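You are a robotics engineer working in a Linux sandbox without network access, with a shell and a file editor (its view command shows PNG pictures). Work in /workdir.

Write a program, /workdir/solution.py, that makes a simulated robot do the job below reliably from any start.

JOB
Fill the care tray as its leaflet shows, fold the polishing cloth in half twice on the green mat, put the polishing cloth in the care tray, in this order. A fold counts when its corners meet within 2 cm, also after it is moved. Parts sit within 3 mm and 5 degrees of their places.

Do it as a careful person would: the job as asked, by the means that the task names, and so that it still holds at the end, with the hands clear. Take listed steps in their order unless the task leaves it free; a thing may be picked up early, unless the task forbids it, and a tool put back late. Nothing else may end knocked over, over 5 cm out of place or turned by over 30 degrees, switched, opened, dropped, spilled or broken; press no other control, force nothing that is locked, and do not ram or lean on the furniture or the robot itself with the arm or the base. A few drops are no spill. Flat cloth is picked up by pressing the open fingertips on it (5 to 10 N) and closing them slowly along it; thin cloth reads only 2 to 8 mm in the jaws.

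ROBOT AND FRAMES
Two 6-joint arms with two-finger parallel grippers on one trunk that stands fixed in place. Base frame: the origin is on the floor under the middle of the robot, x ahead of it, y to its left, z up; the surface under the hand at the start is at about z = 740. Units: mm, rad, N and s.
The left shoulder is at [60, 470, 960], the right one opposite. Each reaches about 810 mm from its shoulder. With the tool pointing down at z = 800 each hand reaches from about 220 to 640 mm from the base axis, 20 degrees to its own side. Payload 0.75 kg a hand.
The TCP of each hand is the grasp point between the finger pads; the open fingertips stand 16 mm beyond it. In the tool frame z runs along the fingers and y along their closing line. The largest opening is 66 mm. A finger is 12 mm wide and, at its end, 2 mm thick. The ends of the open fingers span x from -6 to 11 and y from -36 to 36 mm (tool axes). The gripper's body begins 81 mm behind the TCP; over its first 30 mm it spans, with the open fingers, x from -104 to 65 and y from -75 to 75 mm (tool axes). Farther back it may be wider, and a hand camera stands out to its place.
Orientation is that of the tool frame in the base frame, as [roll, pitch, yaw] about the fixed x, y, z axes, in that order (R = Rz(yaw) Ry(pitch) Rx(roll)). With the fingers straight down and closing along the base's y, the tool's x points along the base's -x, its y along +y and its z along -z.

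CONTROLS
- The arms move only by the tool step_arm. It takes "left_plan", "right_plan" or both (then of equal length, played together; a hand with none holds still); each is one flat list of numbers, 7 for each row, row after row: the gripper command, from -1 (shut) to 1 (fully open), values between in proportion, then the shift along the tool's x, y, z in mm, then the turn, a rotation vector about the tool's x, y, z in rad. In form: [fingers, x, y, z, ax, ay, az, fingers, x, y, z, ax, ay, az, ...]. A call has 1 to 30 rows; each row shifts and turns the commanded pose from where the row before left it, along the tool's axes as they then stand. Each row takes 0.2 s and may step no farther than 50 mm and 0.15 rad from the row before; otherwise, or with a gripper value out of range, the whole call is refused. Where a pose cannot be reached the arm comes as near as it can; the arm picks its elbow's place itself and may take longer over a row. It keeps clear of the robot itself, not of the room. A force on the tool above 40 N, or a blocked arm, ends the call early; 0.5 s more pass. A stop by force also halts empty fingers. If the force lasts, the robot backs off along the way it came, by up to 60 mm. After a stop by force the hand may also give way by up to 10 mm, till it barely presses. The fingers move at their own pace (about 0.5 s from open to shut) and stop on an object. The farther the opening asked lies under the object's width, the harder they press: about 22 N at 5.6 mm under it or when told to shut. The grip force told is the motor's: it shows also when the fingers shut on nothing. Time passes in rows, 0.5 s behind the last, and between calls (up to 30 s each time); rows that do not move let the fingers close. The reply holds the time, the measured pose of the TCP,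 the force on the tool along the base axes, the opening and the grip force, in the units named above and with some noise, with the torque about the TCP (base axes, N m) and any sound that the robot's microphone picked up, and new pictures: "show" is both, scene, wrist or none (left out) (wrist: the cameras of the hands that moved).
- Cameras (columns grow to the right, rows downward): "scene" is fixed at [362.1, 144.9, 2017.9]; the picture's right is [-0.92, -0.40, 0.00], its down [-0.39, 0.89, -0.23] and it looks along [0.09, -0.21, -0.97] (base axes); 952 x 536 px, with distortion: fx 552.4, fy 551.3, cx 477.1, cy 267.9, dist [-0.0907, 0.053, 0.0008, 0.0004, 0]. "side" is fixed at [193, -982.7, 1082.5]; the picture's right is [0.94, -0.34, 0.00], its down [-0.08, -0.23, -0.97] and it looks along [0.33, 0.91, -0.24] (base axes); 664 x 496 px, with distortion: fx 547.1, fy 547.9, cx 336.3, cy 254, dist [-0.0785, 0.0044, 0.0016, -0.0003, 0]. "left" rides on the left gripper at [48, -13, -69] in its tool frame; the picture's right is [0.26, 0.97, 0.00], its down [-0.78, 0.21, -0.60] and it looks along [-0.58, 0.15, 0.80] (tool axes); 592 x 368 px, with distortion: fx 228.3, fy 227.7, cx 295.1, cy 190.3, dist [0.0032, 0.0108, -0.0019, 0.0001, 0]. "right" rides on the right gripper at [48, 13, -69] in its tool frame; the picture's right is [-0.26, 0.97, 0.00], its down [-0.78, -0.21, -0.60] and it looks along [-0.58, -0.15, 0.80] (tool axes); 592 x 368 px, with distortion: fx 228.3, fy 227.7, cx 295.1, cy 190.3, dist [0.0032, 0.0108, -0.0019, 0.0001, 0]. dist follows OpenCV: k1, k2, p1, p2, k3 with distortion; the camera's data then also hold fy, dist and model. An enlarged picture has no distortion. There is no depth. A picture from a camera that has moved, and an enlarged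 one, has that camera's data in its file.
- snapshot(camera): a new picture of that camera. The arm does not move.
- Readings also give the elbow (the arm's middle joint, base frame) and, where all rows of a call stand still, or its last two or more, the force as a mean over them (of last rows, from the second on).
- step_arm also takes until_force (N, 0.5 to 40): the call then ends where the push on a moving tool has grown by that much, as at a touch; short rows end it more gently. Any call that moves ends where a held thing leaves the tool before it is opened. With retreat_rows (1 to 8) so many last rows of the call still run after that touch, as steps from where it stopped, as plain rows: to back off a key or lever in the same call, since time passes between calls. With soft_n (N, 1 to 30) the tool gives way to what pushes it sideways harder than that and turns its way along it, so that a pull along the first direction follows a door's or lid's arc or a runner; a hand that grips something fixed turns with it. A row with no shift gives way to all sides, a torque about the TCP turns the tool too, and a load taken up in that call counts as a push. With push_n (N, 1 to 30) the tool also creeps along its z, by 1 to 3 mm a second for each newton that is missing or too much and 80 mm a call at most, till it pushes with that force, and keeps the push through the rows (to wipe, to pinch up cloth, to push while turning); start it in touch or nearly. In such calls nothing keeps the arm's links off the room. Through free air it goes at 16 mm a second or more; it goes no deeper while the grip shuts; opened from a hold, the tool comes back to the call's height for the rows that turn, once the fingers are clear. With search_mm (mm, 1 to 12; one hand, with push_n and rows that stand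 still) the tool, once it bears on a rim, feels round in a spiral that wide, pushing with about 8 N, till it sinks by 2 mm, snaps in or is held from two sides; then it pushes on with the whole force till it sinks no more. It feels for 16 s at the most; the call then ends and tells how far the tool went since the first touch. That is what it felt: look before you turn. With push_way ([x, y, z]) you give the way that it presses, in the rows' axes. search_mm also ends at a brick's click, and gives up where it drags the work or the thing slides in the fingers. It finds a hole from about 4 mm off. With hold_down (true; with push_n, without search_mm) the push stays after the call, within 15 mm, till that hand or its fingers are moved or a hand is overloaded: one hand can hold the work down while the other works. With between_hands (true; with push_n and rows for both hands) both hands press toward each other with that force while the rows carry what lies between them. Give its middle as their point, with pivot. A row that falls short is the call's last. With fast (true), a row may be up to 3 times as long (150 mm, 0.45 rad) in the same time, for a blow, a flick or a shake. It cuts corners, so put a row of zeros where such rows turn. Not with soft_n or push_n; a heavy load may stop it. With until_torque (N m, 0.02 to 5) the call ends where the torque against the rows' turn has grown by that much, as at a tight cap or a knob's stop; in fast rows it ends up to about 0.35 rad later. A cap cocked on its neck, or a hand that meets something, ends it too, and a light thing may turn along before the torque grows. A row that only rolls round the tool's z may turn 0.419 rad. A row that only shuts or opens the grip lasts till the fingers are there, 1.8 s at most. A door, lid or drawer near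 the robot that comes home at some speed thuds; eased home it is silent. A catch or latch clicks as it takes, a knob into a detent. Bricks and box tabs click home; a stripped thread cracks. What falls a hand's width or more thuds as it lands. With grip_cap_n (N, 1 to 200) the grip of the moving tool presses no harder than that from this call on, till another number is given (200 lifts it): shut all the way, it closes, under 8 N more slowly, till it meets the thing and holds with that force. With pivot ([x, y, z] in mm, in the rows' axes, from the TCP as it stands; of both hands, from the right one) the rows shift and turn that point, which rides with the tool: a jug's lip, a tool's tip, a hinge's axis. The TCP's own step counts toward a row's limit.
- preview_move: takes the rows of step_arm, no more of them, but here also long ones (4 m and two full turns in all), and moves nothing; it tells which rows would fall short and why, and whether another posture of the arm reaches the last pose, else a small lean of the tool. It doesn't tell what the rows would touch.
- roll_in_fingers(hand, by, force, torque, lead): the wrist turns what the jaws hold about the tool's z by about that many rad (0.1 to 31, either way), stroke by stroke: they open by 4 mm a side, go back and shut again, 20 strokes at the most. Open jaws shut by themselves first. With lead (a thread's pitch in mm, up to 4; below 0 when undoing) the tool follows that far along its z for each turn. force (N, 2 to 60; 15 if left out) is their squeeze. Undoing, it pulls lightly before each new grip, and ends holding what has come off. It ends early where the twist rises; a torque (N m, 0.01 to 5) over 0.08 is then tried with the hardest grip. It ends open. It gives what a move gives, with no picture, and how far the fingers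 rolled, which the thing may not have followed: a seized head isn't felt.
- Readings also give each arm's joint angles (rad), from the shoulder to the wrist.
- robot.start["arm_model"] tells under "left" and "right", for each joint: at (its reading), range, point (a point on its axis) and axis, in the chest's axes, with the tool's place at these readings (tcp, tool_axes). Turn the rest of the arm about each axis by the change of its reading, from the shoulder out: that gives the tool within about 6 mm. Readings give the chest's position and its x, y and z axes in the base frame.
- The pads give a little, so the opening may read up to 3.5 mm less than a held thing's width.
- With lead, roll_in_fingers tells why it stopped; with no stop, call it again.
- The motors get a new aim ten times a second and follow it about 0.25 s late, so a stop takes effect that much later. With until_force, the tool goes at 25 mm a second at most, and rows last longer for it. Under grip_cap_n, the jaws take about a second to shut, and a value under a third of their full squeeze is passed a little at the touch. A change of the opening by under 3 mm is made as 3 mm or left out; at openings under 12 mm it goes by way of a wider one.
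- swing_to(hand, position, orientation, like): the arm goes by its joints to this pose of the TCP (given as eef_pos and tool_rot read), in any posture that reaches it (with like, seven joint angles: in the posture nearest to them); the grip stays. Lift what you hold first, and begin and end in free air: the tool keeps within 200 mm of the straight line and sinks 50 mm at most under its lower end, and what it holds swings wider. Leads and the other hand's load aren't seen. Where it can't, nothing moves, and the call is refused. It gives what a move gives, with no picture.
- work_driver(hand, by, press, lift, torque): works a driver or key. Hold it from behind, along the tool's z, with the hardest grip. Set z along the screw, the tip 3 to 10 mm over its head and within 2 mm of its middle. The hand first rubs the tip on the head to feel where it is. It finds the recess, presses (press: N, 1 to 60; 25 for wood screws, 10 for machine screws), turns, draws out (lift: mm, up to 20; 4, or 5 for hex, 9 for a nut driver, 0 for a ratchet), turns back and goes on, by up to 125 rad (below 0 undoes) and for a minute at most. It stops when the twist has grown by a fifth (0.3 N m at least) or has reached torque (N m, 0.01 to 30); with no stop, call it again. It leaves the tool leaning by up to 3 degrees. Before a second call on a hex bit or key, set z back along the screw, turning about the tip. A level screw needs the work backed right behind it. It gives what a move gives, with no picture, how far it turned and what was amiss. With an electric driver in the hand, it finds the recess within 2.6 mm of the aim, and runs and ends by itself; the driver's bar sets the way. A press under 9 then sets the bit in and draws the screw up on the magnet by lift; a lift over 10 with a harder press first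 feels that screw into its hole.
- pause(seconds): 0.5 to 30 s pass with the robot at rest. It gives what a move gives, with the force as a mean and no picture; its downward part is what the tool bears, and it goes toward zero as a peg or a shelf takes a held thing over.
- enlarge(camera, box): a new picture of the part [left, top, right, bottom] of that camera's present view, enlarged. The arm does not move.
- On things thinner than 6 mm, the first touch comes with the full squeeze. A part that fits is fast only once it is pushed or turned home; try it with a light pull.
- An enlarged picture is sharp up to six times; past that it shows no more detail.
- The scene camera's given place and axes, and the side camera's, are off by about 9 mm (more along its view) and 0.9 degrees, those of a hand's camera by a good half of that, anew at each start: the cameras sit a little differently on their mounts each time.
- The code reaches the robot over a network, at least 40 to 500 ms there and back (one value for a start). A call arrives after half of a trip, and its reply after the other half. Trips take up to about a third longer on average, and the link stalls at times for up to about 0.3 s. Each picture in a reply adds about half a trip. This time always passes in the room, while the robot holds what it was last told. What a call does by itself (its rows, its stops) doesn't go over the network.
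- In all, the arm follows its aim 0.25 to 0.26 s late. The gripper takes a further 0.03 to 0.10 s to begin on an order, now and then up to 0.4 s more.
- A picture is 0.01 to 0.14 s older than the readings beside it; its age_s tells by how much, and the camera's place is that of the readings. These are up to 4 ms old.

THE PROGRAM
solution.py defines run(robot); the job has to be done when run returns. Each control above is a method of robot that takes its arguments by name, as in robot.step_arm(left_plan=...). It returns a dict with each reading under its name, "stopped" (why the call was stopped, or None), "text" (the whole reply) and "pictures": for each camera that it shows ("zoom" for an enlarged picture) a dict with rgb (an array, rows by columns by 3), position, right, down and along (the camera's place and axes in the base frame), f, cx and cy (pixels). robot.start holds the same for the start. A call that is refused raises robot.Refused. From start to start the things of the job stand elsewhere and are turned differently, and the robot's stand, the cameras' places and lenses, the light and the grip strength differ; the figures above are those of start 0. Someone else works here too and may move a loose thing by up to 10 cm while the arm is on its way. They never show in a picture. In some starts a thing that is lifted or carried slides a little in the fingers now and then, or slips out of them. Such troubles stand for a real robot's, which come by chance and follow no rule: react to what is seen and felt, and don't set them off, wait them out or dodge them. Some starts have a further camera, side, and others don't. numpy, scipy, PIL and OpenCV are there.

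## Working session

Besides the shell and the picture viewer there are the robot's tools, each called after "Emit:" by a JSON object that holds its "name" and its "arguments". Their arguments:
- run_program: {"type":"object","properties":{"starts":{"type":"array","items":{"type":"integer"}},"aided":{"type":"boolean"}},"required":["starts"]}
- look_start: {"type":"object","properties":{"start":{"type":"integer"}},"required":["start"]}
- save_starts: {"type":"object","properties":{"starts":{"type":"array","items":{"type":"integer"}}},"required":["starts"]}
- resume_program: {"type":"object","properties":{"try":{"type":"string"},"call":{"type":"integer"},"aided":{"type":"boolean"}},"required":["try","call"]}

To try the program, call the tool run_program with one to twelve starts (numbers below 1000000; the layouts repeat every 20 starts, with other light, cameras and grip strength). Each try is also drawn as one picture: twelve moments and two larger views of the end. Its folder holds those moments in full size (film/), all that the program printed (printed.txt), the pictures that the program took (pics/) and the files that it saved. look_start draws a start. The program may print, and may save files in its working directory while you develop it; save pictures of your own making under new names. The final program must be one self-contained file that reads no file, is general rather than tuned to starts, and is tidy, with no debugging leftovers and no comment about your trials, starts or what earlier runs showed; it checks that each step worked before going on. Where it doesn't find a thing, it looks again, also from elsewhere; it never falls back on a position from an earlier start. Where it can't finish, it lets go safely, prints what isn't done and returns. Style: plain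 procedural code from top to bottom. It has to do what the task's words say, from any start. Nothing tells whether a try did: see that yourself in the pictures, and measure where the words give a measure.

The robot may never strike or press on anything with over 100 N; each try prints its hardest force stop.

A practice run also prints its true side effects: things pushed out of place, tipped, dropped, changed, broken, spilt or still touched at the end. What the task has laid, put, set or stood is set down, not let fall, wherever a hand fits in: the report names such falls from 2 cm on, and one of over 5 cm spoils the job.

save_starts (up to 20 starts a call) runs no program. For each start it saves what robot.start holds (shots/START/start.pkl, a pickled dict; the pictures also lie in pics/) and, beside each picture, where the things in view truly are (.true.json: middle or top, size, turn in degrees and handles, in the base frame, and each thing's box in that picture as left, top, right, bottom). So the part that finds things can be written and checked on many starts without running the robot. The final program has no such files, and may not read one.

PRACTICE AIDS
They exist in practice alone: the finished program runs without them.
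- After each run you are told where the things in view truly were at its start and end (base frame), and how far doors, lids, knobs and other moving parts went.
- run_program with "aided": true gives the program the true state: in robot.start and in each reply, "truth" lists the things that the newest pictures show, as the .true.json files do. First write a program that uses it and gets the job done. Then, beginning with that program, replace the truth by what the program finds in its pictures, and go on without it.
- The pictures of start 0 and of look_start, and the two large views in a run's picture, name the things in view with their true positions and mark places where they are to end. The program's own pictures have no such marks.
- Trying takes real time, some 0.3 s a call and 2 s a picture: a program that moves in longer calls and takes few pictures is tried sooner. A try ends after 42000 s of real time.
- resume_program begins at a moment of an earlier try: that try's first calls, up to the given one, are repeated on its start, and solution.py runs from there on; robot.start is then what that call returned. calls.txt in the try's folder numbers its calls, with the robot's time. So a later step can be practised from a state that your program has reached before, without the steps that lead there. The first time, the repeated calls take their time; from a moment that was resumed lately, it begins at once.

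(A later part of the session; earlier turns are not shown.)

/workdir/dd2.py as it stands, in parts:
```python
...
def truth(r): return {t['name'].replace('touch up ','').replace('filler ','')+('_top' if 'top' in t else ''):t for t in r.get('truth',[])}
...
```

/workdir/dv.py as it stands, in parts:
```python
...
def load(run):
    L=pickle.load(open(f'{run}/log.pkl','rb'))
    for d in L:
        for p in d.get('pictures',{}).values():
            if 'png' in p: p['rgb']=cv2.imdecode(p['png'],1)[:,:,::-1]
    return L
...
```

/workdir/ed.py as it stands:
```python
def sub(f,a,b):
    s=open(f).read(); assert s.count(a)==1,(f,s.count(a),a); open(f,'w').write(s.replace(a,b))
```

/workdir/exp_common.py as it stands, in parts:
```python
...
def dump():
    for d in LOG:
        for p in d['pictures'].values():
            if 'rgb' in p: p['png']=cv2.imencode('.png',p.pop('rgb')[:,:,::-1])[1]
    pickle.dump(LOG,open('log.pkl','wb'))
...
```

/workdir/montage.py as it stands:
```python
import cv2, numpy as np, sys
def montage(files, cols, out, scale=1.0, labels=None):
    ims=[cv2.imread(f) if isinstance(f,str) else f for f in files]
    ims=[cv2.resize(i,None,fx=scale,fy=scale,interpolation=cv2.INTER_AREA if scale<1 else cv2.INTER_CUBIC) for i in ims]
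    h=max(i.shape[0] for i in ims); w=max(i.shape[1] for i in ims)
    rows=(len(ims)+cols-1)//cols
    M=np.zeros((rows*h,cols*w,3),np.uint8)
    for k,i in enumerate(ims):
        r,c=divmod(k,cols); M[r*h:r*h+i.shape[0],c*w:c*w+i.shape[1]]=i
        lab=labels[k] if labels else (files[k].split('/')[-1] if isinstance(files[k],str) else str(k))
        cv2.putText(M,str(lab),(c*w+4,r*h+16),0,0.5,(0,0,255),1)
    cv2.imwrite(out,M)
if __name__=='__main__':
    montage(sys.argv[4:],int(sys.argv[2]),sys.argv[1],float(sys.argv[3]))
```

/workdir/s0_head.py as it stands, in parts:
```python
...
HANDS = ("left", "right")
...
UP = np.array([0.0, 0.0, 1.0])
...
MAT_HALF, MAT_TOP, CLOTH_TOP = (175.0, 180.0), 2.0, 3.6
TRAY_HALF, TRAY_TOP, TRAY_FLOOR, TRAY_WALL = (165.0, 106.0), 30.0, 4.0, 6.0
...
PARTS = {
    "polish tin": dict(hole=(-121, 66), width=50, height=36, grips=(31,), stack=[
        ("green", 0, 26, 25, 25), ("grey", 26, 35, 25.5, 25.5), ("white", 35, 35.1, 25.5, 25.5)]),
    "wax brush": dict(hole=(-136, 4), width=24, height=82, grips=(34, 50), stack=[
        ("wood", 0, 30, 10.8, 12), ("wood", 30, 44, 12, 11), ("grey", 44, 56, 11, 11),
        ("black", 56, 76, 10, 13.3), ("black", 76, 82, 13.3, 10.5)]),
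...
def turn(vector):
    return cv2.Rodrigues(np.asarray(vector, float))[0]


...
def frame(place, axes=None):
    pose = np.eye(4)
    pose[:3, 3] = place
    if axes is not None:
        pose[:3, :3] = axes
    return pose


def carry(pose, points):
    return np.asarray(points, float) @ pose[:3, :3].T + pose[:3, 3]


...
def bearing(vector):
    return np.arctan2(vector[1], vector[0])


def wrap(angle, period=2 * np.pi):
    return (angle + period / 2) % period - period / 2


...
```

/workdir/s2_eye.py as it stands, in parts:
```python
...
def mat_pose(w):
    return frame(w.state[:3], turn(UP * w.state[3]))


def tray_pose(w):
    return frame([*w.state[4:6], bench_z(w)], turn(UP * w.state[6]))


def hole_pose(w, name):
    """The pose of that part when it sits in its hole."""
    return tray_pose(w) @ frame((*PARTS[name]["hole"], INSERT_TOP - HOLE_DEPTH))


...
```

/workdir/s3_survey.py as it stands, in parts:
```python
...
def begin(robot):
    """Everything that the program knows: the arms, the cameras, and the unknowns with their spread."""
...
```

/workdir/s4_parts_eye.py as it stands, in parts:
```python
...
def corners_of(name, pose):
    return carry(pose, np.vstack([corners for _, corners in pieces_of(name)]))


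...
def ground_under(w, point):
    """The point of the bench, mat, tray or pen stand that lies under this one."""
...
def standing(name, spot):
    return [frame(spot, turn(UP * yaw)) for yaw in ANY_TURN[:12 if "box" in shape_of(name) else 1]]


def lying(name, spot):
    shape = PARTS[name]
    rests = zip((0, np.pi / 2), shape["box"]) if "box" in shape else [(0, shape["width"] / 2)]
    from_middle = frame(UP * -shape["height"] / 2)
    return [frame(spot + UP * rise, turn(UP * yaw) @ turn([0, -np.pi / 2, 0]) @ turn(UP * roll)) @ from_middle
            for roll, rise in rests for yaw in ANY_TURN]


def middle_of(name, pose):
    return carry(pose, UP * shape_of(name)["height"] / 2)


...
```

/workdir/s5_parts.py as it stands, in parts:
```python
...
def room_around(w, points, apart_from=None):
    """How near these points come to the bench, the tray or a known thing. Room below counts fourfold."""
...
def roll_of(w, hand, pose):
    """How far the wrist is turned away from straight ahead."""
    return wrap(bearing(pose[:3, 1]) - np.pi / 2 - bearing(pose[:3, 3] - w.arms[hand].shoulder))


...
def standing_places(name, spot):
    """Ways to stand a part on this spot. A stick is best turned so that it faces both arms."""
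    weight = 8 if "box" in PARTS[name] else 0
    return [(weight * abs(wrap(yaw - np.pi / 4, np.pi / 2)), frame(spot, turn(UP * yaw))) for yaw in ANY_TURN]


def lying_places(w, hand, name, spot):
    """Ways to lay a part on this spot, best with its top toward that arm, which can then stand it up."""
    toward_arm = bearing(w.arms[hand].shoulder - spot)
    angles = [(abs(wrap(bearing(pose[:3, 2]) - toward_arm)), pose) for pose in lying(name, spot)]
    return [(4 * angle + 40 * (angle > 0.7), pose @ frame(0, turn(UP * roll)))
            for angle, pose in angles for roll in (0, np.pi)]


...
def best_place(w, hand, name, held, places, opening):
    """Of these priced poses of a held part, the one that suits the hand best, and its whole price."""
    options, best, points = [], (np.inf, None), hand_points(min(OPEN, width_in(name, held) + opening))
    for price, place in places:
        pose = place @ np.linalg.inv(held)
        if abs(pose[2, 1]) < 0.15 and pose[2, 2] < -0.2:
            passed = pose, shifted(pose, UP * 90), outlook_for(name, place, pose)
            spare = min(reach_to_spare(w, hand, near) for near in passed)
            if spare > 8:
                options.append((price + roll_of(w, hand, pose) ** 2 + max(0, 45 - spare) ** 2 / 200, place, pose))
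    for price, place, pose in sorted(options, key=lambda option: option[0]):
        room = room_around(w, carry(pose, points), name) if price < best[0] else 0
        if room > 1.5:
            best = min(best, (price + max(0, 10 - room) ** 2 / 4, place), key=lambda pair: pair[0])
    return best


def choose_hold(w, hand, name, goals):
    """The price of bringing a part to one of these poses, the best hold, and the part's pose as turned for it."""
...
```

```bash
cd /workdir; cat r2.py; cat build.sh; cat dd.py | head -60
```

```text
# parts only, with drops made on purpose to test the recovery
_begin, _persist, _play, _take = begin, persist, play, take
def begin(robot):
    w = _begin(robot); m = _truth(robot.start).get('green mat_top'); w.true_mat = m['top'] if m else None; w.step_no = 0
    w.rng = np.random.default_rng(int(abs(robot.start['right_eef_pos'][0]) * 1000 + abs(robot.start['left_eef_pos'][2]) * 10)); w.fresh = None; w.dropped = []
    return w
def persist(w, step, *arguments, **kw):
    if step in (change_cloth, square_cloth): return
    _persist(w, step, *arguments, **kw); w.step_no += 1; _save(w, f'step{w.step_no}')
def take(w, hand, name, held):
    _take(w, hand, name, held); w.fresh = hand
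def play(w, tracks, gaps=None, **options):
    hand, w.fresh = getattr(w, 'fresh', None), None
    if hand in tracks and w.arms[hand].holds and len(tracks[hand]) > 9 and len(w.dropped) < 6 and w.dropped.count(w.arms[hand].holds) < 2 and w.rng.random() < 0.36:
        n = int(w.rng.integers(4, min(13, len(tracks[hand]) - 4))); w.dropped.append(w.arms[hand].holds)
        note('DROP', w.arms[hand].holds, hand, 'row', n, (tracks[hand][n + 1] @ w.arms[hand].held)[:3, 3].round(), len(w.robot.log))
        track = tracks[hand][:n + 3]
        return _play(w, {hand: track + track[-1:] * 4}, {hand: [0] * (n - 1) + [min(OPEN, w.arms[hand].load + 9)] * 4 + [0] * 4})
    return _play(w, tracks, gaps, **options)
#!/bin/bash
cd /workdir; cat s[0-8]_*.py "$@" devhook.py > solution.py; python3 -m py_compile solution.py
# offline access to recorded runs
from replay import *
import subprocess, copy
from types import SimpleNamespace
subprocess.run('cd /workdir; (cat s[0-8]_*.py; echo "def run(robot): pass"; cat devhook.py) > /tmp/lib.py', shell=True)
S = module('/tmp/lib.py')
STARTS=(1,3,4,5,7,8,13,15,16,18)
def world(run, name):
    w = SimpleNamespace(**pickle.load(open(f'/workdir/runs/{run}/ckpt_{name}.pkl','rb'))); w.log=pickle.load(open(f'/workdir/runs/{run}/log.pkl','rb')); return w
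def view_of(w, k):
    name, kw, r = w.log[k]; r = unpack(r); cam = kw['camera']
    if 'left_eef_pos' in r: w.reading = r
    else: w.reading = next(x[2] for x in w.log[k::-1] if 'left_eef_pos' in x[2])
    v = S.make_view(list(r['pictures'].values())[0], cam)
    if cam != 'scene': v.joints = S.read_joints(w, cam)
    S.place_view(w, v)
    if cam != 'scene':
        for b in S.finger_blocks(w.reading[cam + '_finger_gap']): S.hide(v, S.carry(v.pose @ np.linalg.inv(w.arms[cam].lens), b), int(2 + v.focal[0] / 200))
    return v
def true_parts(w):
    T = {}
    for x in w.log: T.update(S._truth(x[2]))
    w.true_mat = T['green mat_top']['top']; P = {}
    for n, s in S.PARTS.items():
        if n in T:
            p = S._mine(w, {}, T[n]['centre']) - S.UP * s['height'] / 2; p[2] = S.bench_z(w) + (4 if 'pen' in n else 0)
            P[n] = S.frame(p, S.turn(S.UP * (np.radians(T[n]['yaw'] + 90) + w.state[3])))
    P['stand'] = S.frame([*((P['beech pen'] + P['white pen'])[:2, 3] / 2), S.bench_z(w)], S.turn(S.UP * w.state[3]))
    return P
def overlay(w, v, name, pose, size=260, mark=True):
    o = S.visible_outline(w, v, name, pose); px = S.project(v, S.carry(pose, o[:, 0]))
    c = (px.min(0) + px.max(0)) / 2; k = size / (np.ptp(px, axis=0).max() + 24)
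    M = np.array([[k, 0, size / 2 - k * c[0]], [0, k, size / 2 - k * c[1]]])
    im = cv2.warpAffine(bgr(v), M, (size, size), flags=cv2.INTER_CUBIC)
    return draw(im, px * k + M[:, 2], (0, 255, 0), 0.8) if mark else im
OLD=['polish tin','oil bottle','wax brush','beech pen','white pen','beech stick','white stick']

def scatter(P,size=(480,340),lim=2):
    im=np.full((size[1],size[0],3),255,np.uint8); lo,hi=P[:,:2].min(0),P[:,:2].max(0); pad=(hi-lo)*.06+1e-6; lo,hi=lo-pad,hi+pad
    f=lambda x,y:(int((x-lo[0])/(hi[0]-lo[0])*size[0]),int((hi[1]-y)/(hi[1]-lo[1])*size[1]))
    for k in (0,1):
        st=min([s for s in (.1,.2,.5,1,2,5,10,20,50) if (hi[k]-lo[k])/s<10])
        for t in np.arange(np.ceil(lo[k]/st),hi[k]/st)*st:
            a,b=(f(t,lo[1]),f(t,hi[1])) if k==0 else (f(lo[0],t),f(hi[0],t)); cv2.line(im,a,b,(215,215,215)); cv2.putText(im,f'{t:.1f}',(a[0]+1,a[1]-3),0,.38,(0,0,0))
    for x,y,c in P:
        c=np.clip(c/lim,-1,1); cv2.circle(im,f(x,y),2,(int(127-127*c),int(160*(1-abs(c))),int(127+127*c)),-1)
    return im
```

```bash
cd /workdir; cat d83.py; ls runs/*/ckpt_step1.pkl* runs/*/ckpt_survey.pkl* 2>/dev/null | tail -20; cat dd2.py
```

```text
# planner coverage for fallen parts
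import dd2
from dd2 import *
from multiprocessing import Pool
dd2.note=lambda *a:None
RUNS=['104_start461','104_start462','104_start463','104_start464','104_start468','104_start473','098_start420','098_start425','096_start400']
def case(seed):
    rng=np.random.default_rng(seed); d=RUNS[seed%len(RUNS)]; i=int(rng.integers(7)); name=list(PARTS)[i]
    w=SimpleNamespace(**pickle.load(open(f'runs/{d}/ckpt_step{max(i+1,2)}.pkl','rb')))
    if i==0: w.seated=[]; w.parts[name]=frame(carry(mat_pose(w),(-100,300,0)))
    spot=carry(mat_pose(w),(-100,-w.state[1]*0.9,3.6)); a,b=(w.parts[name][:3,3],spot) if rng.random()<0.5 else (spot,hole_pose(w,name)[:3,3])
    for _ in range(200):
        p=a+(b-a)*rng.random()+np.r_[rng.normal(0,30,2),0]; g=ground_under(w,p); c=lying(name,g)+(standing(name,g)*6 if name=='polish tin' else [])
        pose=c[rng.integers(len(c))]; pts=corners_of(name,pose); pts=np.vstack([pts,(pts+middle_of(name,pose))/2,middle_of(name,pose)])
        if room_around(w,pts+UP*0.5,name)>0 and carry(np.linalg.inv(mat_pose(w)),g)[0]>-195: break
    w.parts[name]=pose; return d,w,name,spot
def one(seed):
    d,w,name,spot=case(seed); pose=w.parts[name]; how=None
    for laying in (False,True):
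        goals={h:lying_places(w,h,name,spot) if laying else standing_places(name,spot) for h in HANDS}
        pr=min(choose_hold(w,h,name,goals[h])[0] for h in HANDS)
        if np.isfinite(pr): how=('lay' if pr<40 else 'move') if laying else 'stand'; break
    m=middle_of(name,pose); t=carry(np.linalg.inv(tray_pose(w)),m)
    zone='tray' if (np.abs(t[:2])<TRAY_HALF).all() else 'mat' if (np.abs(carry(np.linalg.inv(mat_pose(w)),m)[:2])<MAT_HALF).all() else 'bench'
    return seed,d,name,zone,how,m.round(),t[:2].round(),pose[:3,2].round(1)
if __name__=='__main__':
  with Pool(2) as p: R=p.map(one,range(int(sys.argv[1])))
  from collections import Counter
  print(sorted(Counter((r[3],str(r[4])) for r in R).items()))
  for r in R:
    if r[4] is None: print(*r)
runs/121_start541/ckpt_step1.pkl
runs/121_start542/ckpt_step1.pkl
runs/121_start556/ckpt_step1.pkl
runs/121_start560/ckpt_step1.pkl
runs/122_start580/ckpt_step1.pkl
runs/122_start581/ckpt_step1.pkl
runs/122_start582/ckpt_step1.pkl
runs/122_start600/ckpt_step1.pkl
runs/127_start621/ckpt_step1.pkl
runs/130_start622/ckpt_step1.pkl
runs/130_start623/ckpt_step1.pkl
runs/130_start624/ckpt_step1.pkl
runs/130_start625/ckpt_step1.pkl
runs/131_start624/ckpt_step1.pkl
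runs/132_start648/ckpt_step1.pkl
runs/132_start667/ckpt_step1.pkl
runs/132_start680/ckpt_step1.pkl
runs/132_start701/ckpt_step1.pkl
runs/135_start771/ckpt_step1.pkl
runs/136_start791/ckpt_step1.pkl
import pickle,glob,sys,numpy as np,cv2
from montage import montage
np.set_printoptions(precision=2,suppress=True,linewidth=200)
exec(''.join(open(f).read() for f in sorted(glob.glob('s[0-8]_*.py'))))

_make_view = make_view
def make_view(picture, name):
    v = _make_view(picture, name); v.rgb = np.ascontiguousarray(picture["rgb"][:, :, :3]); return v
note=print; _state=lambda *a:''
def unpack(r):
    r=dict(r); r['pictures']={c:dict(p,rgb=cv2.imdecode(p['png'],1)[:,:,::-1]) for c,p in r['pictures'].items()}; return r
def world(d,ck):
    L=pickle.load(open(f'runs/{d}/log.pkl','rb')); w=SimpleNamespace(**pickle.load(open(f'runs/{d}/ckpt_{ck}.pkl','rb'))); w.reading=[r for n,kw,r in L[:w.calls0+1] if 'left_eef_pos' in r][-1]; [vars(v).setdefault('size',np.array(v.hidden.shape[::-1])) for v in w.lenses.values()]; return L,w
def at(w,L,k):
    "make the next look() return call k"
    w.reading=[r for n,kw,r in L[:k] if 'left_eef_pos' in r][-1]; w.robot=SimpleNamespace(enlarge=lambda **kw:unpack(L[k][2]),snapshot=lambda **kw:unpack(L[k][2]),log=[])
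def truth(r): return {t['name'].replace('touch up ','').replace('filler ','')+('_top' if 'top' in t else ''):t for t in r.get('truth',[])}
def draw(w,view,name,pose,im=None,col=(0,0,255)):
    im=view.rgb[:,:,::-1].copy() if im is None else im
    for p in project(view,carry(pose,visible_outline(w,view,name,pose)[:,0])): cv2.circle(im,tuple(int(v) for v in p),1,col,-1)
    return im
```

```bash
cd /workdir && cat devhook.py | head -90; ls -la v/starts.pkl runs/136_start791/
```

```text
# ================================================================ development only
import pickle as _pickle, time as _time, traceback as _tb
np.set_printoptions(precision=2, suppress=True, linewidth=170)
import builtins as _b
def note(*a): _b.print(*a, file=open('notes.txt', 'a'))
class _Logger:
    def __init__(s, robot):
        s._r = robot; s.start = robot.start; s.Refused = robot.Refused; s.log = [('start', {}, s._pack(robot.start))]
    def _pack(s, r):
        d = dict(r); d['pictures'] = {}
        for c, p in (r.get('pictures') or {}).items():
            p = dict(p); p['png'] = cv2.imencode('.png', p.pop('rgb')[:, :, ::-1], [cv2.IMWRITE_PNG_COMPRESSION, 1])[1]; d['pictures'][c] = p
        return d
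    def __getattr__(s, name):
        def f(**kw):
            r = getattr(s._r, name)(**kw)
            if r.get('stopped') and 'as was asked' not in r['stopped']: note('   !!', len(s.log), r['stopped'][:110])
            s.log.append((name, kw, s._pack(r))); return r
        return f
def _truth(r): return {t['name'].replace('touch up ', '').replace('filler ', '') + ('_top' if 'top' in t else ''): t for t in r.get('truth', [])}
_run = run
def run(robot):
    if getattr(robot, 'replaying', False) is True: return _run(robot)
    lg = _Logger(robot); t = _time.process_time()
    try: _run(lg)
    except Exception: _tb.print_exc()
    finally:
        _pickle.dump(lg.log, open('log.pkl', 'wb')); print('cpu', round(_time.process_time() - t, 1))
def _save(w, name):
    d = dict(vars(w)); n = len(w.robot.log) - 1 + getattr(w, 'calls0', 0); d.pop('robot'); d.pop('reading'); d['calls0'] = n
    import gzip; _pickle.dump(d, gzip.open(f'ckpt_{name}.pkl', 'wb', 1)); note('checkpoint', name, 'after call', n)
def _load(robot, run, name):
    import glob
    import gzip; f = glob.glob(f'/workdir/runs/{run}/ckpt_{name}.pkl')[0]
    w = SimpleNamespace(**_pickle.load((gzip.open if open(f, 'rb').read(2) == b'\x1f\x8b' else open)(f, 'rb')))
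    w.robot, w.reading = robot, robot.start
    for a in w.arms.values(): vars(a).setdefault('holds', None); vars(a).setdefault('held', None); vars(a).setdefault('load', 0.0); vars(a).setdefault('barred', []); vars(a).setdefault('trail', [])
    for v in w.lenses.values(): vars(v).setdefault('size', np.array(v.hidden.shape[::-1]))
    vars(w).setdefault('first_look', w.lenses['scene']); vars(w).setdefault('scooped_again', False); vars(w).setdefault('pinched_far', []); vars(w).setdefault('unfoldings', 0); vars(w).setdefault('squared', False); vars(w).setdefault('casts', {}); vars(w).setdefault('misses', [])
    return w
def _snap(w, cam='scene', around=None):
    if around is None: return call(w, 'snapshot', camera=cam)
    v = make_view(w.sidepic, cam) if cam == 'side' else w.lenses[cam]
    v.pose = v.told
    px = project(v, around); size = np.array(v.rgb.shape[1::-1]); half = size / 2 * np.clip((np.ptp(px, axis=0) / size).max(), 1 / 6, 0.9)
    mid = np.clip((px.min(0) + px.max(0)) / 2, half, size - half)
    return call(w, 'enlarge', camera=cam, box=[float(x) for x in np.r_[mid - half, mid + half]])
def _state(w, hands=HANDS):
    return ' '.join(f"{h[0]}: p{true_pose(w, h)[:3, 3].round(1)} F{np.array(w.reading[h + '_force'])} gap {w.reading[h + '_finger_gap']} {w.reading[h + '_finger_force']}" for h in hands)
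def _mine(w, r, p):
    m = _truth(r).get('green mat_top'); w.true_mat = m['top'] if m else w.true_mat
    return carry(mat_pose(w), np.array(p, float) - w.true_mat + [0, 0, 2])
def _corners(w, tag=''):
    r = _snap(w, 'scene', carry(mat_pose(w), oblong((0, -100, 0), (200, 330), 2)[:, 0])); c = _truth(r).get('polishing cloth')
    if c is None: note(tag, 'cloth not seen'); return None
    C = _mine(w, r, c['own_corners']); w.hull = _mine(w, r, c['corners']); note(tag, C.round().astype(int).tolist(), 'hull', w.hull[:, :2].round().astype(int).tolist(), c['top_z'], c['lies_open']); return C
def _side(w):
    if w.sidepic is not None: _snap(w, 'side', carry(mat_pose(w), oblong((0, -100, 50), (200, 200), 2)[:, 0]))

def _last_truth(w):
    for _, _, r in w.robot.log[::-1]:
        if r.get('pictures'): return r
def _judge(w, tag, snap=False):
    if 'truth' not in w.robot.start: return
    if snap: _snap(w, 'scene', carry(mat_pose(w), oblong((0, 0, 0), (200, 220), 2)[:, 0]))
    r = _last_truth(w); c = _truth(r).get('polishing cloth')
    if c is None: note(tag, 'cloth not seen'); return
    C = _mine(w, r, c['own_corners']); d = lambda a, b: (C[a] - C[b]).round().astype(int).tolist(); n = lambda a, b: round(float(np.linalg.norm(C[a] - C[b])))
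    if tag.startswith('SHAPE'): note(tag, C.round().astype(int).tolist(), 'top', c['top_z'], c['lies_open'])
    elif tag == 'FOLD1': note(tag, 'gaps', n(0, 3), n(1, 2), d(0, 3), d(1, 2), 'top', c['top_z'])
    else: note(tag, 'worst', max(n(a, b) for a in range(4) for b in range(a)), 'from FR: NR', d(1, 2), 'NL', d(0, 2), 'FL', d(3, 2), 'top', c['top_z'])
    if tag == 'BAY': note('   hull in bay', (carry(np.linalg.inv(tray_pose(w)), _mine(w, r, c['corners']))[:, :2] - [BAY_MIDDLE, 0]).round().tolist())
def _hang(w):
    if 'truth' not in w.robot.start: return
    r = _snap(w, 'scene', carry(mat_pose(w), oblong((0, 0, 80), (200, 220), 2)[:, 0])); c = _truth(r).get('polishing cloth')
    if c is None: return
    C = _mine(w, r, c['own_corners']); note('   hanging', (C - mat_pose(w)[:3, 3]).round().astype(int).tolist()); note('   HANG near, far', [round(true_pose(w, h)[2, 3] - C[k, 2]) for h, k in (('left', 0), ('left', 3), ('right', 1), ('right', 2))])
def _fake(w):
    w.seated = list(PARTS); w.parts = {n: hole_pose(w, n) for n in PARTS}
    for _, _, r in w.robot.log:
        m = _truth(r).get('green mat_top')
        if m: w.true_mat = m['top']

def _film(w, hand):
    if not getattr(w, 'film', False): return
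    p = true_pose(w, hand)[:3, 3]; note('   film', _state(w, [hand]))
    _snap(w, 'side', np.array([p + (x, y, z) for x in (-110, 110) for y in (-60, 60) for z in (min(-90, 730 - p[2]), 50)])); _snap(w, hand); _judge(w, '   now')
def _sidepic(w):
runs/136_start791/:
total 246428
drwxr-xr-x   2 agent agent     4096 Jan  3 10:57 .
drwxr-xr-x 425 agent agent    16384 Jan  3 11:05 ..
-rw-r--r--   1 agent agent     7136 Jan  1  1970 calls.txt
-rw-r--r--   1 agent agent 31299895 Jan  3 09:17 ckpt_step1.pkl
-rw-r--r--   1 agent agent 31278369 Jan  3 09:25 ckpt_step10.pkl
-rw-r--r--   1 agent agent 31278369 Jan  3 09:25 ckpt_step11.pkl
-rw-r--r--   1 agent agent 31277864 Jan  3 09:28 ckpt_step12.pkl
-rw-r--r--   1 agent agent 31279854 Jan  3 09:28 ckpt_step13.pkl
-rw-r--r--   1 agent agent 31278443 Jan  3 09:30 ckpt_step14.pkl
-rw-r--r--   1 agent agent 31313905 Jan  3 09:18 ckpt_step2.pkl
-rw-r--r--   1 agent agent 31324966 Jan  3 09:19 ckpt_step3.pkl
-rw-r--r--   1 agent agent   291589 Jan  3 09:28 corn.pkl
-rw-r--r--   1 agent agent  1524318 Jan  1  1970 film.png
-rw-r--r--   1 agent agent    11162 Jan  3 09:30 notes.txt
-rw-r--r--   1 agent agent       57 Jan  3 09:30 printed.txt
-rw-r--r--   1 agent agent   123352 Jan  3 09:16 solution.pyls: cannot access 'v/starts.pkl': No such file or directory
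```

```bash
cd /workdir && ls shots | head -30 | tr '\n' ' '; ls shots/1 shots/1/pics 2>/dev/null; find . -name "*.true.json" | wc -l; df -h . | tail -1; ls v | head -50
```

```text
0 1 10 11 12 13 14 15 16 17 18 19 2 3 300 301 302 303 304 305 306 307 308 309 310 311 312 313 314 315 shots/1:
pics
start.pkl

shots/1/pics:
000_left.json
000_left.png
000_left.true.json
000_right.json
000_right.png
000_right.true.json
000_scene.json
000_scene.png
000_scene.true.json
000_side.json
000_side.png
000_side.true.json
320
/dev/vda        252G   35G   47G  43% /
__pycache__
a.png
a460.png
a483.png
a487.png
b.png
bf_096_start400.pkl
bf_096_start401.pkl
bf_096_start402.pkl
bf_096_start403.pkl
bf_096_start404.pkl
bf_096_start405.pkl
bf_096_start406.pkl
bf_096_start407.pkl
bf_096_start408.pkl
bf_096_start409.pkl
bf_096_start410.pkl
bf_096_start411.pkl
bf_097_start402.pkl
bf_097_start407.pkl
bf_098_start412.pkl
bf_098_start413.pkl
bf_098_start414.pkl
bf_098_start415.pkl
bf_098_start416.pkl
bf_098_start417.pkl
bf_098_start418.pkl
bf_098_start419.pkl
bf_098_start420.pkl
bf_098_start421.pkl
bf_098_start425.pkl
bf_098_start430.pkl
bf_104_start460.pkl
bf_104_start461.pkl
bf_104_start462.pkl
bf_104_start463.pkl
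bf_104_start464.pkl
bf_104_start465.pkl
bf_104_start466.pkl
bf_104_start468.pkl
bf_104_start469.pkl
bf_104_start470.pkl
bf_104_start473.pkl
bf_104_start474.pkl
c.png
cands.pkl
clean.py
col.npy
d87a.txt
d87b.txt
```

```bash
cd /workdir && python3 -c "
import json;d=json.load(open('shots/1/pics/000_scene.true.json'));print(type(d), d if isinstance(d,dict) and len(str(d))<600 else str(d)[:900])"; cat > d130.py <<'E'
# planner coverage for fallen parts, synthetic worlds from the 20 layouts
import dd2,json
from dd2 import *
from multiprocessing import Pool
dd2.note=lambda *a:None
def synth(k):
    start=pickle.load(open(f'shots/{k}/start.pkl','rb')); w=begin(SimpleNamespace(start=start)); w.lenses={}
    T=json.load(open(f'shots/{k}/pics/000_scene.true.json')); T=T if isinstance(T,list) else next(v for v in T.values() if isinstance(v,list))
    T=truth({'truth':T}); m=T['green mat_top']['top']; w.state[:2]=m[:2]; w.state[4:6]=m[0],m[1]-305
    for n,s in PARTS.items():
        if n in T:
            c=T[n].get('centre') or T[n]['middle']; w.parts[n]=frame([c[0],c[1],740+4*('pen' in n)],turn(UP*np.radians(T[n]['yaw']+90)))
    w.parts['stand']=frame([m[0]+30,m[1]+275,740]); w.reading={k:v for k,v in start.items() if k!='pictures'}; w.robot=None
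    return w
import copy,os
if os.path.exists('v/synth.pkl'): W=pickle.load(open('v/synth.pkl','rb'))
else: W=[synth(k) for k in range(20)]; pickle.dump(W,open('v/synth.pkl','wb'))
def case(seed):
    rng=np.random.default_rng(seed); w=copy.deepcopy(W[seed%20]); names=list(PARTS)
    while True:
        i=int(rng.choice(7,p=[.25,.1,.3,.08,.07,.1,.1])); name=names[i]
        if name in w.parts: break
    for n in names[:i]: w.parts[n]=hole_pose(w,n); w.seated.append(n)
    spot=carry(mat_pose(w),(-100,-w.state[1]*0.9,3.6)); u=rng.random()
    a,b=(w.parts[name][:3,3],spot) if u<0.75 else (spot,hole_pose(w,name)[:3,3])
    for _ in range(300):
        p=a+(b-a)*rng.random()**2+np.r_[rng.normal(0,30,2),0]; g=ground_under(w,p); c=lying(name,g)+(standing(name,g)*24 if name=='polish tin' else [])
        pose=c[rng.integers(len(c))]; pts=corners_of(name,pose); pts=np.vstack([pts,(pts+middle_of(name,pose))/2,middle_of(name,pose)])
        if room_around(w,pts+UP*0.5,name)>0 and carry(np.linalg.inv(mat_pose(w)),g)[0]>-195: break
    w.parts[name]=pose; return w,name,spot
def one(seed):
    w,name,spot=case(seed); pose=w.parts[name]; how=None
    for laying in (False,True):
        goals={h:lying_places(w,h,name,spot) if laying else standing_places(name,spot) for h in HANDS}
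        pr=min(choose_hold(w,h,name,goals[h])[0] for h in HANDS)
        if np.isfinite(pr): how=('lay' if pr<40 else 'move') if laying else 'stand'; break
    m=middle_of(name,pose); t=carry(np.linalg.inv(tray_pose(w)),m)
    zone='tray' if (np.abs(t[:2])<TRAY_HALF).all() else 'mat' if (np.abs(carry(np.linalg.inv(mat_pose(w)),m)[:2])<MAT_HALF).all() else 'bench'
    h=min(HANDS,key=lambda h:np.linalg.norm(m-w.arms[h].shoulder)); d=(m-w.arms[h].shoulder)[:2]
    return seed,name,zone,how,m.round(),h,round(np.linalg.norm(d)),'rel',round(np.degrees(wrap(bearing(pose[:3,2])-bearing(d)))) if pose[2,2]<.9 else 'up', 'room',round(room_around(w,corners_of(name,pose)+UP*8,name))
if __name__=='__main__':
  import time;t=time.time()
  with Pool(2) as p: R=p.map(one,range(int(sys.argv[1])) if len(sys.argv)==2 else map(int,sys.argv[1:]),chunksize=2)
  from collections import Counter
  print(sorted(Counter((r[2],str(r[3])) for r in R).items()),round(time.time()-t))
  for r in R:
    if r[3] is None or len(sys.argv)>2: print(*r)
E
timeout 550 python3 d130.py 240
```

```text
<class 'dict'> {'time_s': 0.0, 'things': [{'name': 'polish tin', 'centre': [390.0, 226.0, 758.0], 'size': [51.0, 51.0, 36.0], 'yaw': -56.0, 'tilt': 0, 'foot_top_z': [740.0, 776.0], 'box': [377, 359, 401, 384]}, {'name': 'oil bottle', 'centre': [627.0, 172.0, 784.0], 'size': [32.0, 32.0, 88.0], 'yaw': 140.0, 'tilt': 0, 'foot_top_z': [740.0, 828.0], 'box': [341, 272, 358, 296]}, {'name': 'wax brush', 'centre': [643.0, 236.0, 781.0], 'size': [27.0, 27.0, 82.0], 'yaw': -105.0, 'tilt': 0, 'foot_top_z': [740.0, 822.0], 'box': [315, 283, 332, 305]}, {'name': 'beech touch up pen', 'centre': [500.0, 170.0, 792.0], 'size': [17.0, 17.0, 96.0], 'yaw': -90.0, 'tilt': 0, 'foot_top_z': [744.0, 840.0], 'box': [372, 308, 385, 326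]}, {'name': 'white touch up pen', 'centre': [500.0, 250.0, 792.0], 'size': [17.0, 17.0, 96.0], 'yaw': -90.0, 'tilt': 0, 'foot_top_z': [744.0, 840.0], 'box': [344, 328, 357, 346]}, {'name': 'be
[(('bench', 'None'), 2), (('bench', 'lay'), 10), (('bench', 'move'), 7), (('bench', 'stand'), 57), (('mat', 'None'), 2), (('mat', 'lay'), 25), (('mat', 'move'), 6), (('mat', 'stand'), 130), (('tray', 'stand'), 1)] 50
73 oil bottle bench None [680. 179. 756.] left 685 rel -95 room 32
93 white stick bench None [591. 293. 752.] left 560 rel 108 room 13
112 polish tin mat None [ 361. -184.  769.] right 415 rel 121 room 3
142 polish tin mat None [564. 154. 769.] left 595 rel 167 room 7
```

```bash
cd /workdir && cat > d131.py <<'E'
from d130 import *
def how(w,name,spot):
    for laying in (False,True):
        goals={h:lying_places(w,h,name,spot) if laying else standing_places(name,spot) for h in HANDS}
        plans={h:choose_hold(w,h,name,goals[h]) for h in HANDS}; h=min(HANDS,key=lambda h:plans[h][0]); pr,held,place=plans[h]
        if np.isfinite(pr):
            g=place@np.linalg.inv(held); return ('lay' if pr<40 else 'move') if laying else 'stand',h,round(pr),'lean',round(np.degrees(np.arccos(-g[2,2]))),'side',round(np.degrees(np.arcsin(g[2,1])))
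for yaw in range(0,360,30):
    w=copy.deepcopy(W[1]); name='oil bottle'
    for n in list(PARTS)[:2]: w.parts[n]=hole_pose(w,n); w.seated.append(n)
    spot=carry(mat_pose(w),(-100,-w.state[1]*0.9,3.6)); w.parts[name]=lying(name,np.array([599,152,740.]))[yaw//15]
    print(round(np.degrees(bearing(w.parts[name][:3,2]))),how(w,name,spot))
E
python3 d131.py; python3 - <<'E'
from ed import sub
sub('s5_parts.py','''        if abs(pose[2, 1]) < 0.15 and pose[2, 2] < -0.2:''','''        if abs(pose[2, 1]) < 0.55 and pose[2, 2] < -0.2:''')
sub('s5_parts.py','''                options.append((price + roll_of(w, hand, pose) ** 2 + max(0, 45 - spare) ** 2 / 200, place, pose))
''','''                price += roll_of(w, hand, pose) ** 2 + max(0, 45 - spare) ** 2 / 200 + 300 * pose[2, 1] ** 2
                options.append((price, place, pose))
''')
E
python3 d131.py;  python3 d130.py 73 93 112 142
```

```text
180 ('stand', 'left', 24, 'lean', 14, 'side', 0)
-150 ('stand', 'left', 13, 'lean', 34, 'side', 0)
-120 None
-90 ('move', 'left', 60, 'lean', 42, 'side', 0)
-60 ('move', 'left', 64, 'lean', 14, 'side', 0)
-30 ('move', 'left', 62, 'lean', 14, 'side', 0)
0 ('move', 'left', 64, 'lean', 14, 'side', 0)
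30 None
60 None
90 ('stand', 'left', 6, 'lean', 42, 'side', 0)
120 ('lay', 'left', 13, 'lean', 20, 'side', 0)
150 ('lay', 'left', 11, 'lean', 20, 'side', 0)
180 ('stand', 'left', 24, 'lean', 14, 'side', 0)
-150 ('stand', 'left', 13, 'lean', 34, 'side', 0)
-120 ('move', 'left', 80, 'lean', 20, 'side', 15)
-90 ('move', 'left', 60, 'lean', 42, 'side', 0)
-60 ('move', 'left', 64, 'lean', 14, 'side', 0)
-30 ('move', 'left', 62, 'lean', 14, 'side', 0)
0 ('move', 'left', 64, 'lean', 14, 'side', 0)
30 ('lay', 'left', 36, 'lean', 15, 'side', 15)
60 ('stand', 'left', 28, 'lean', 30, 'side', -15)
90 ('stand', 'left', 6, 'lean', 42, 'side', 0)
120 ('stand', 'left', 26, 'lean', 37, 'side', -15)
150 ('lay', 'left', 11, 'lean', 20, 'side', 0)
[(('bench', 'None'), 1), (('bench', 'move'), 1), (('mat', 'move'), 1), (('mat', 'stand'), 1)] 3
73 oil bottle bench move [680. 179. 756.] left 685 rel -95 room 32
93 white stick bench None [591. 293. 752.] left 560 rel 108 room 13
112 polish tin mat stand [ 361. -184.  769.] right 415 rel 121 room 3
142 polish tin mat move [564. 154. 769.] left 595 rel 167 room 7
```

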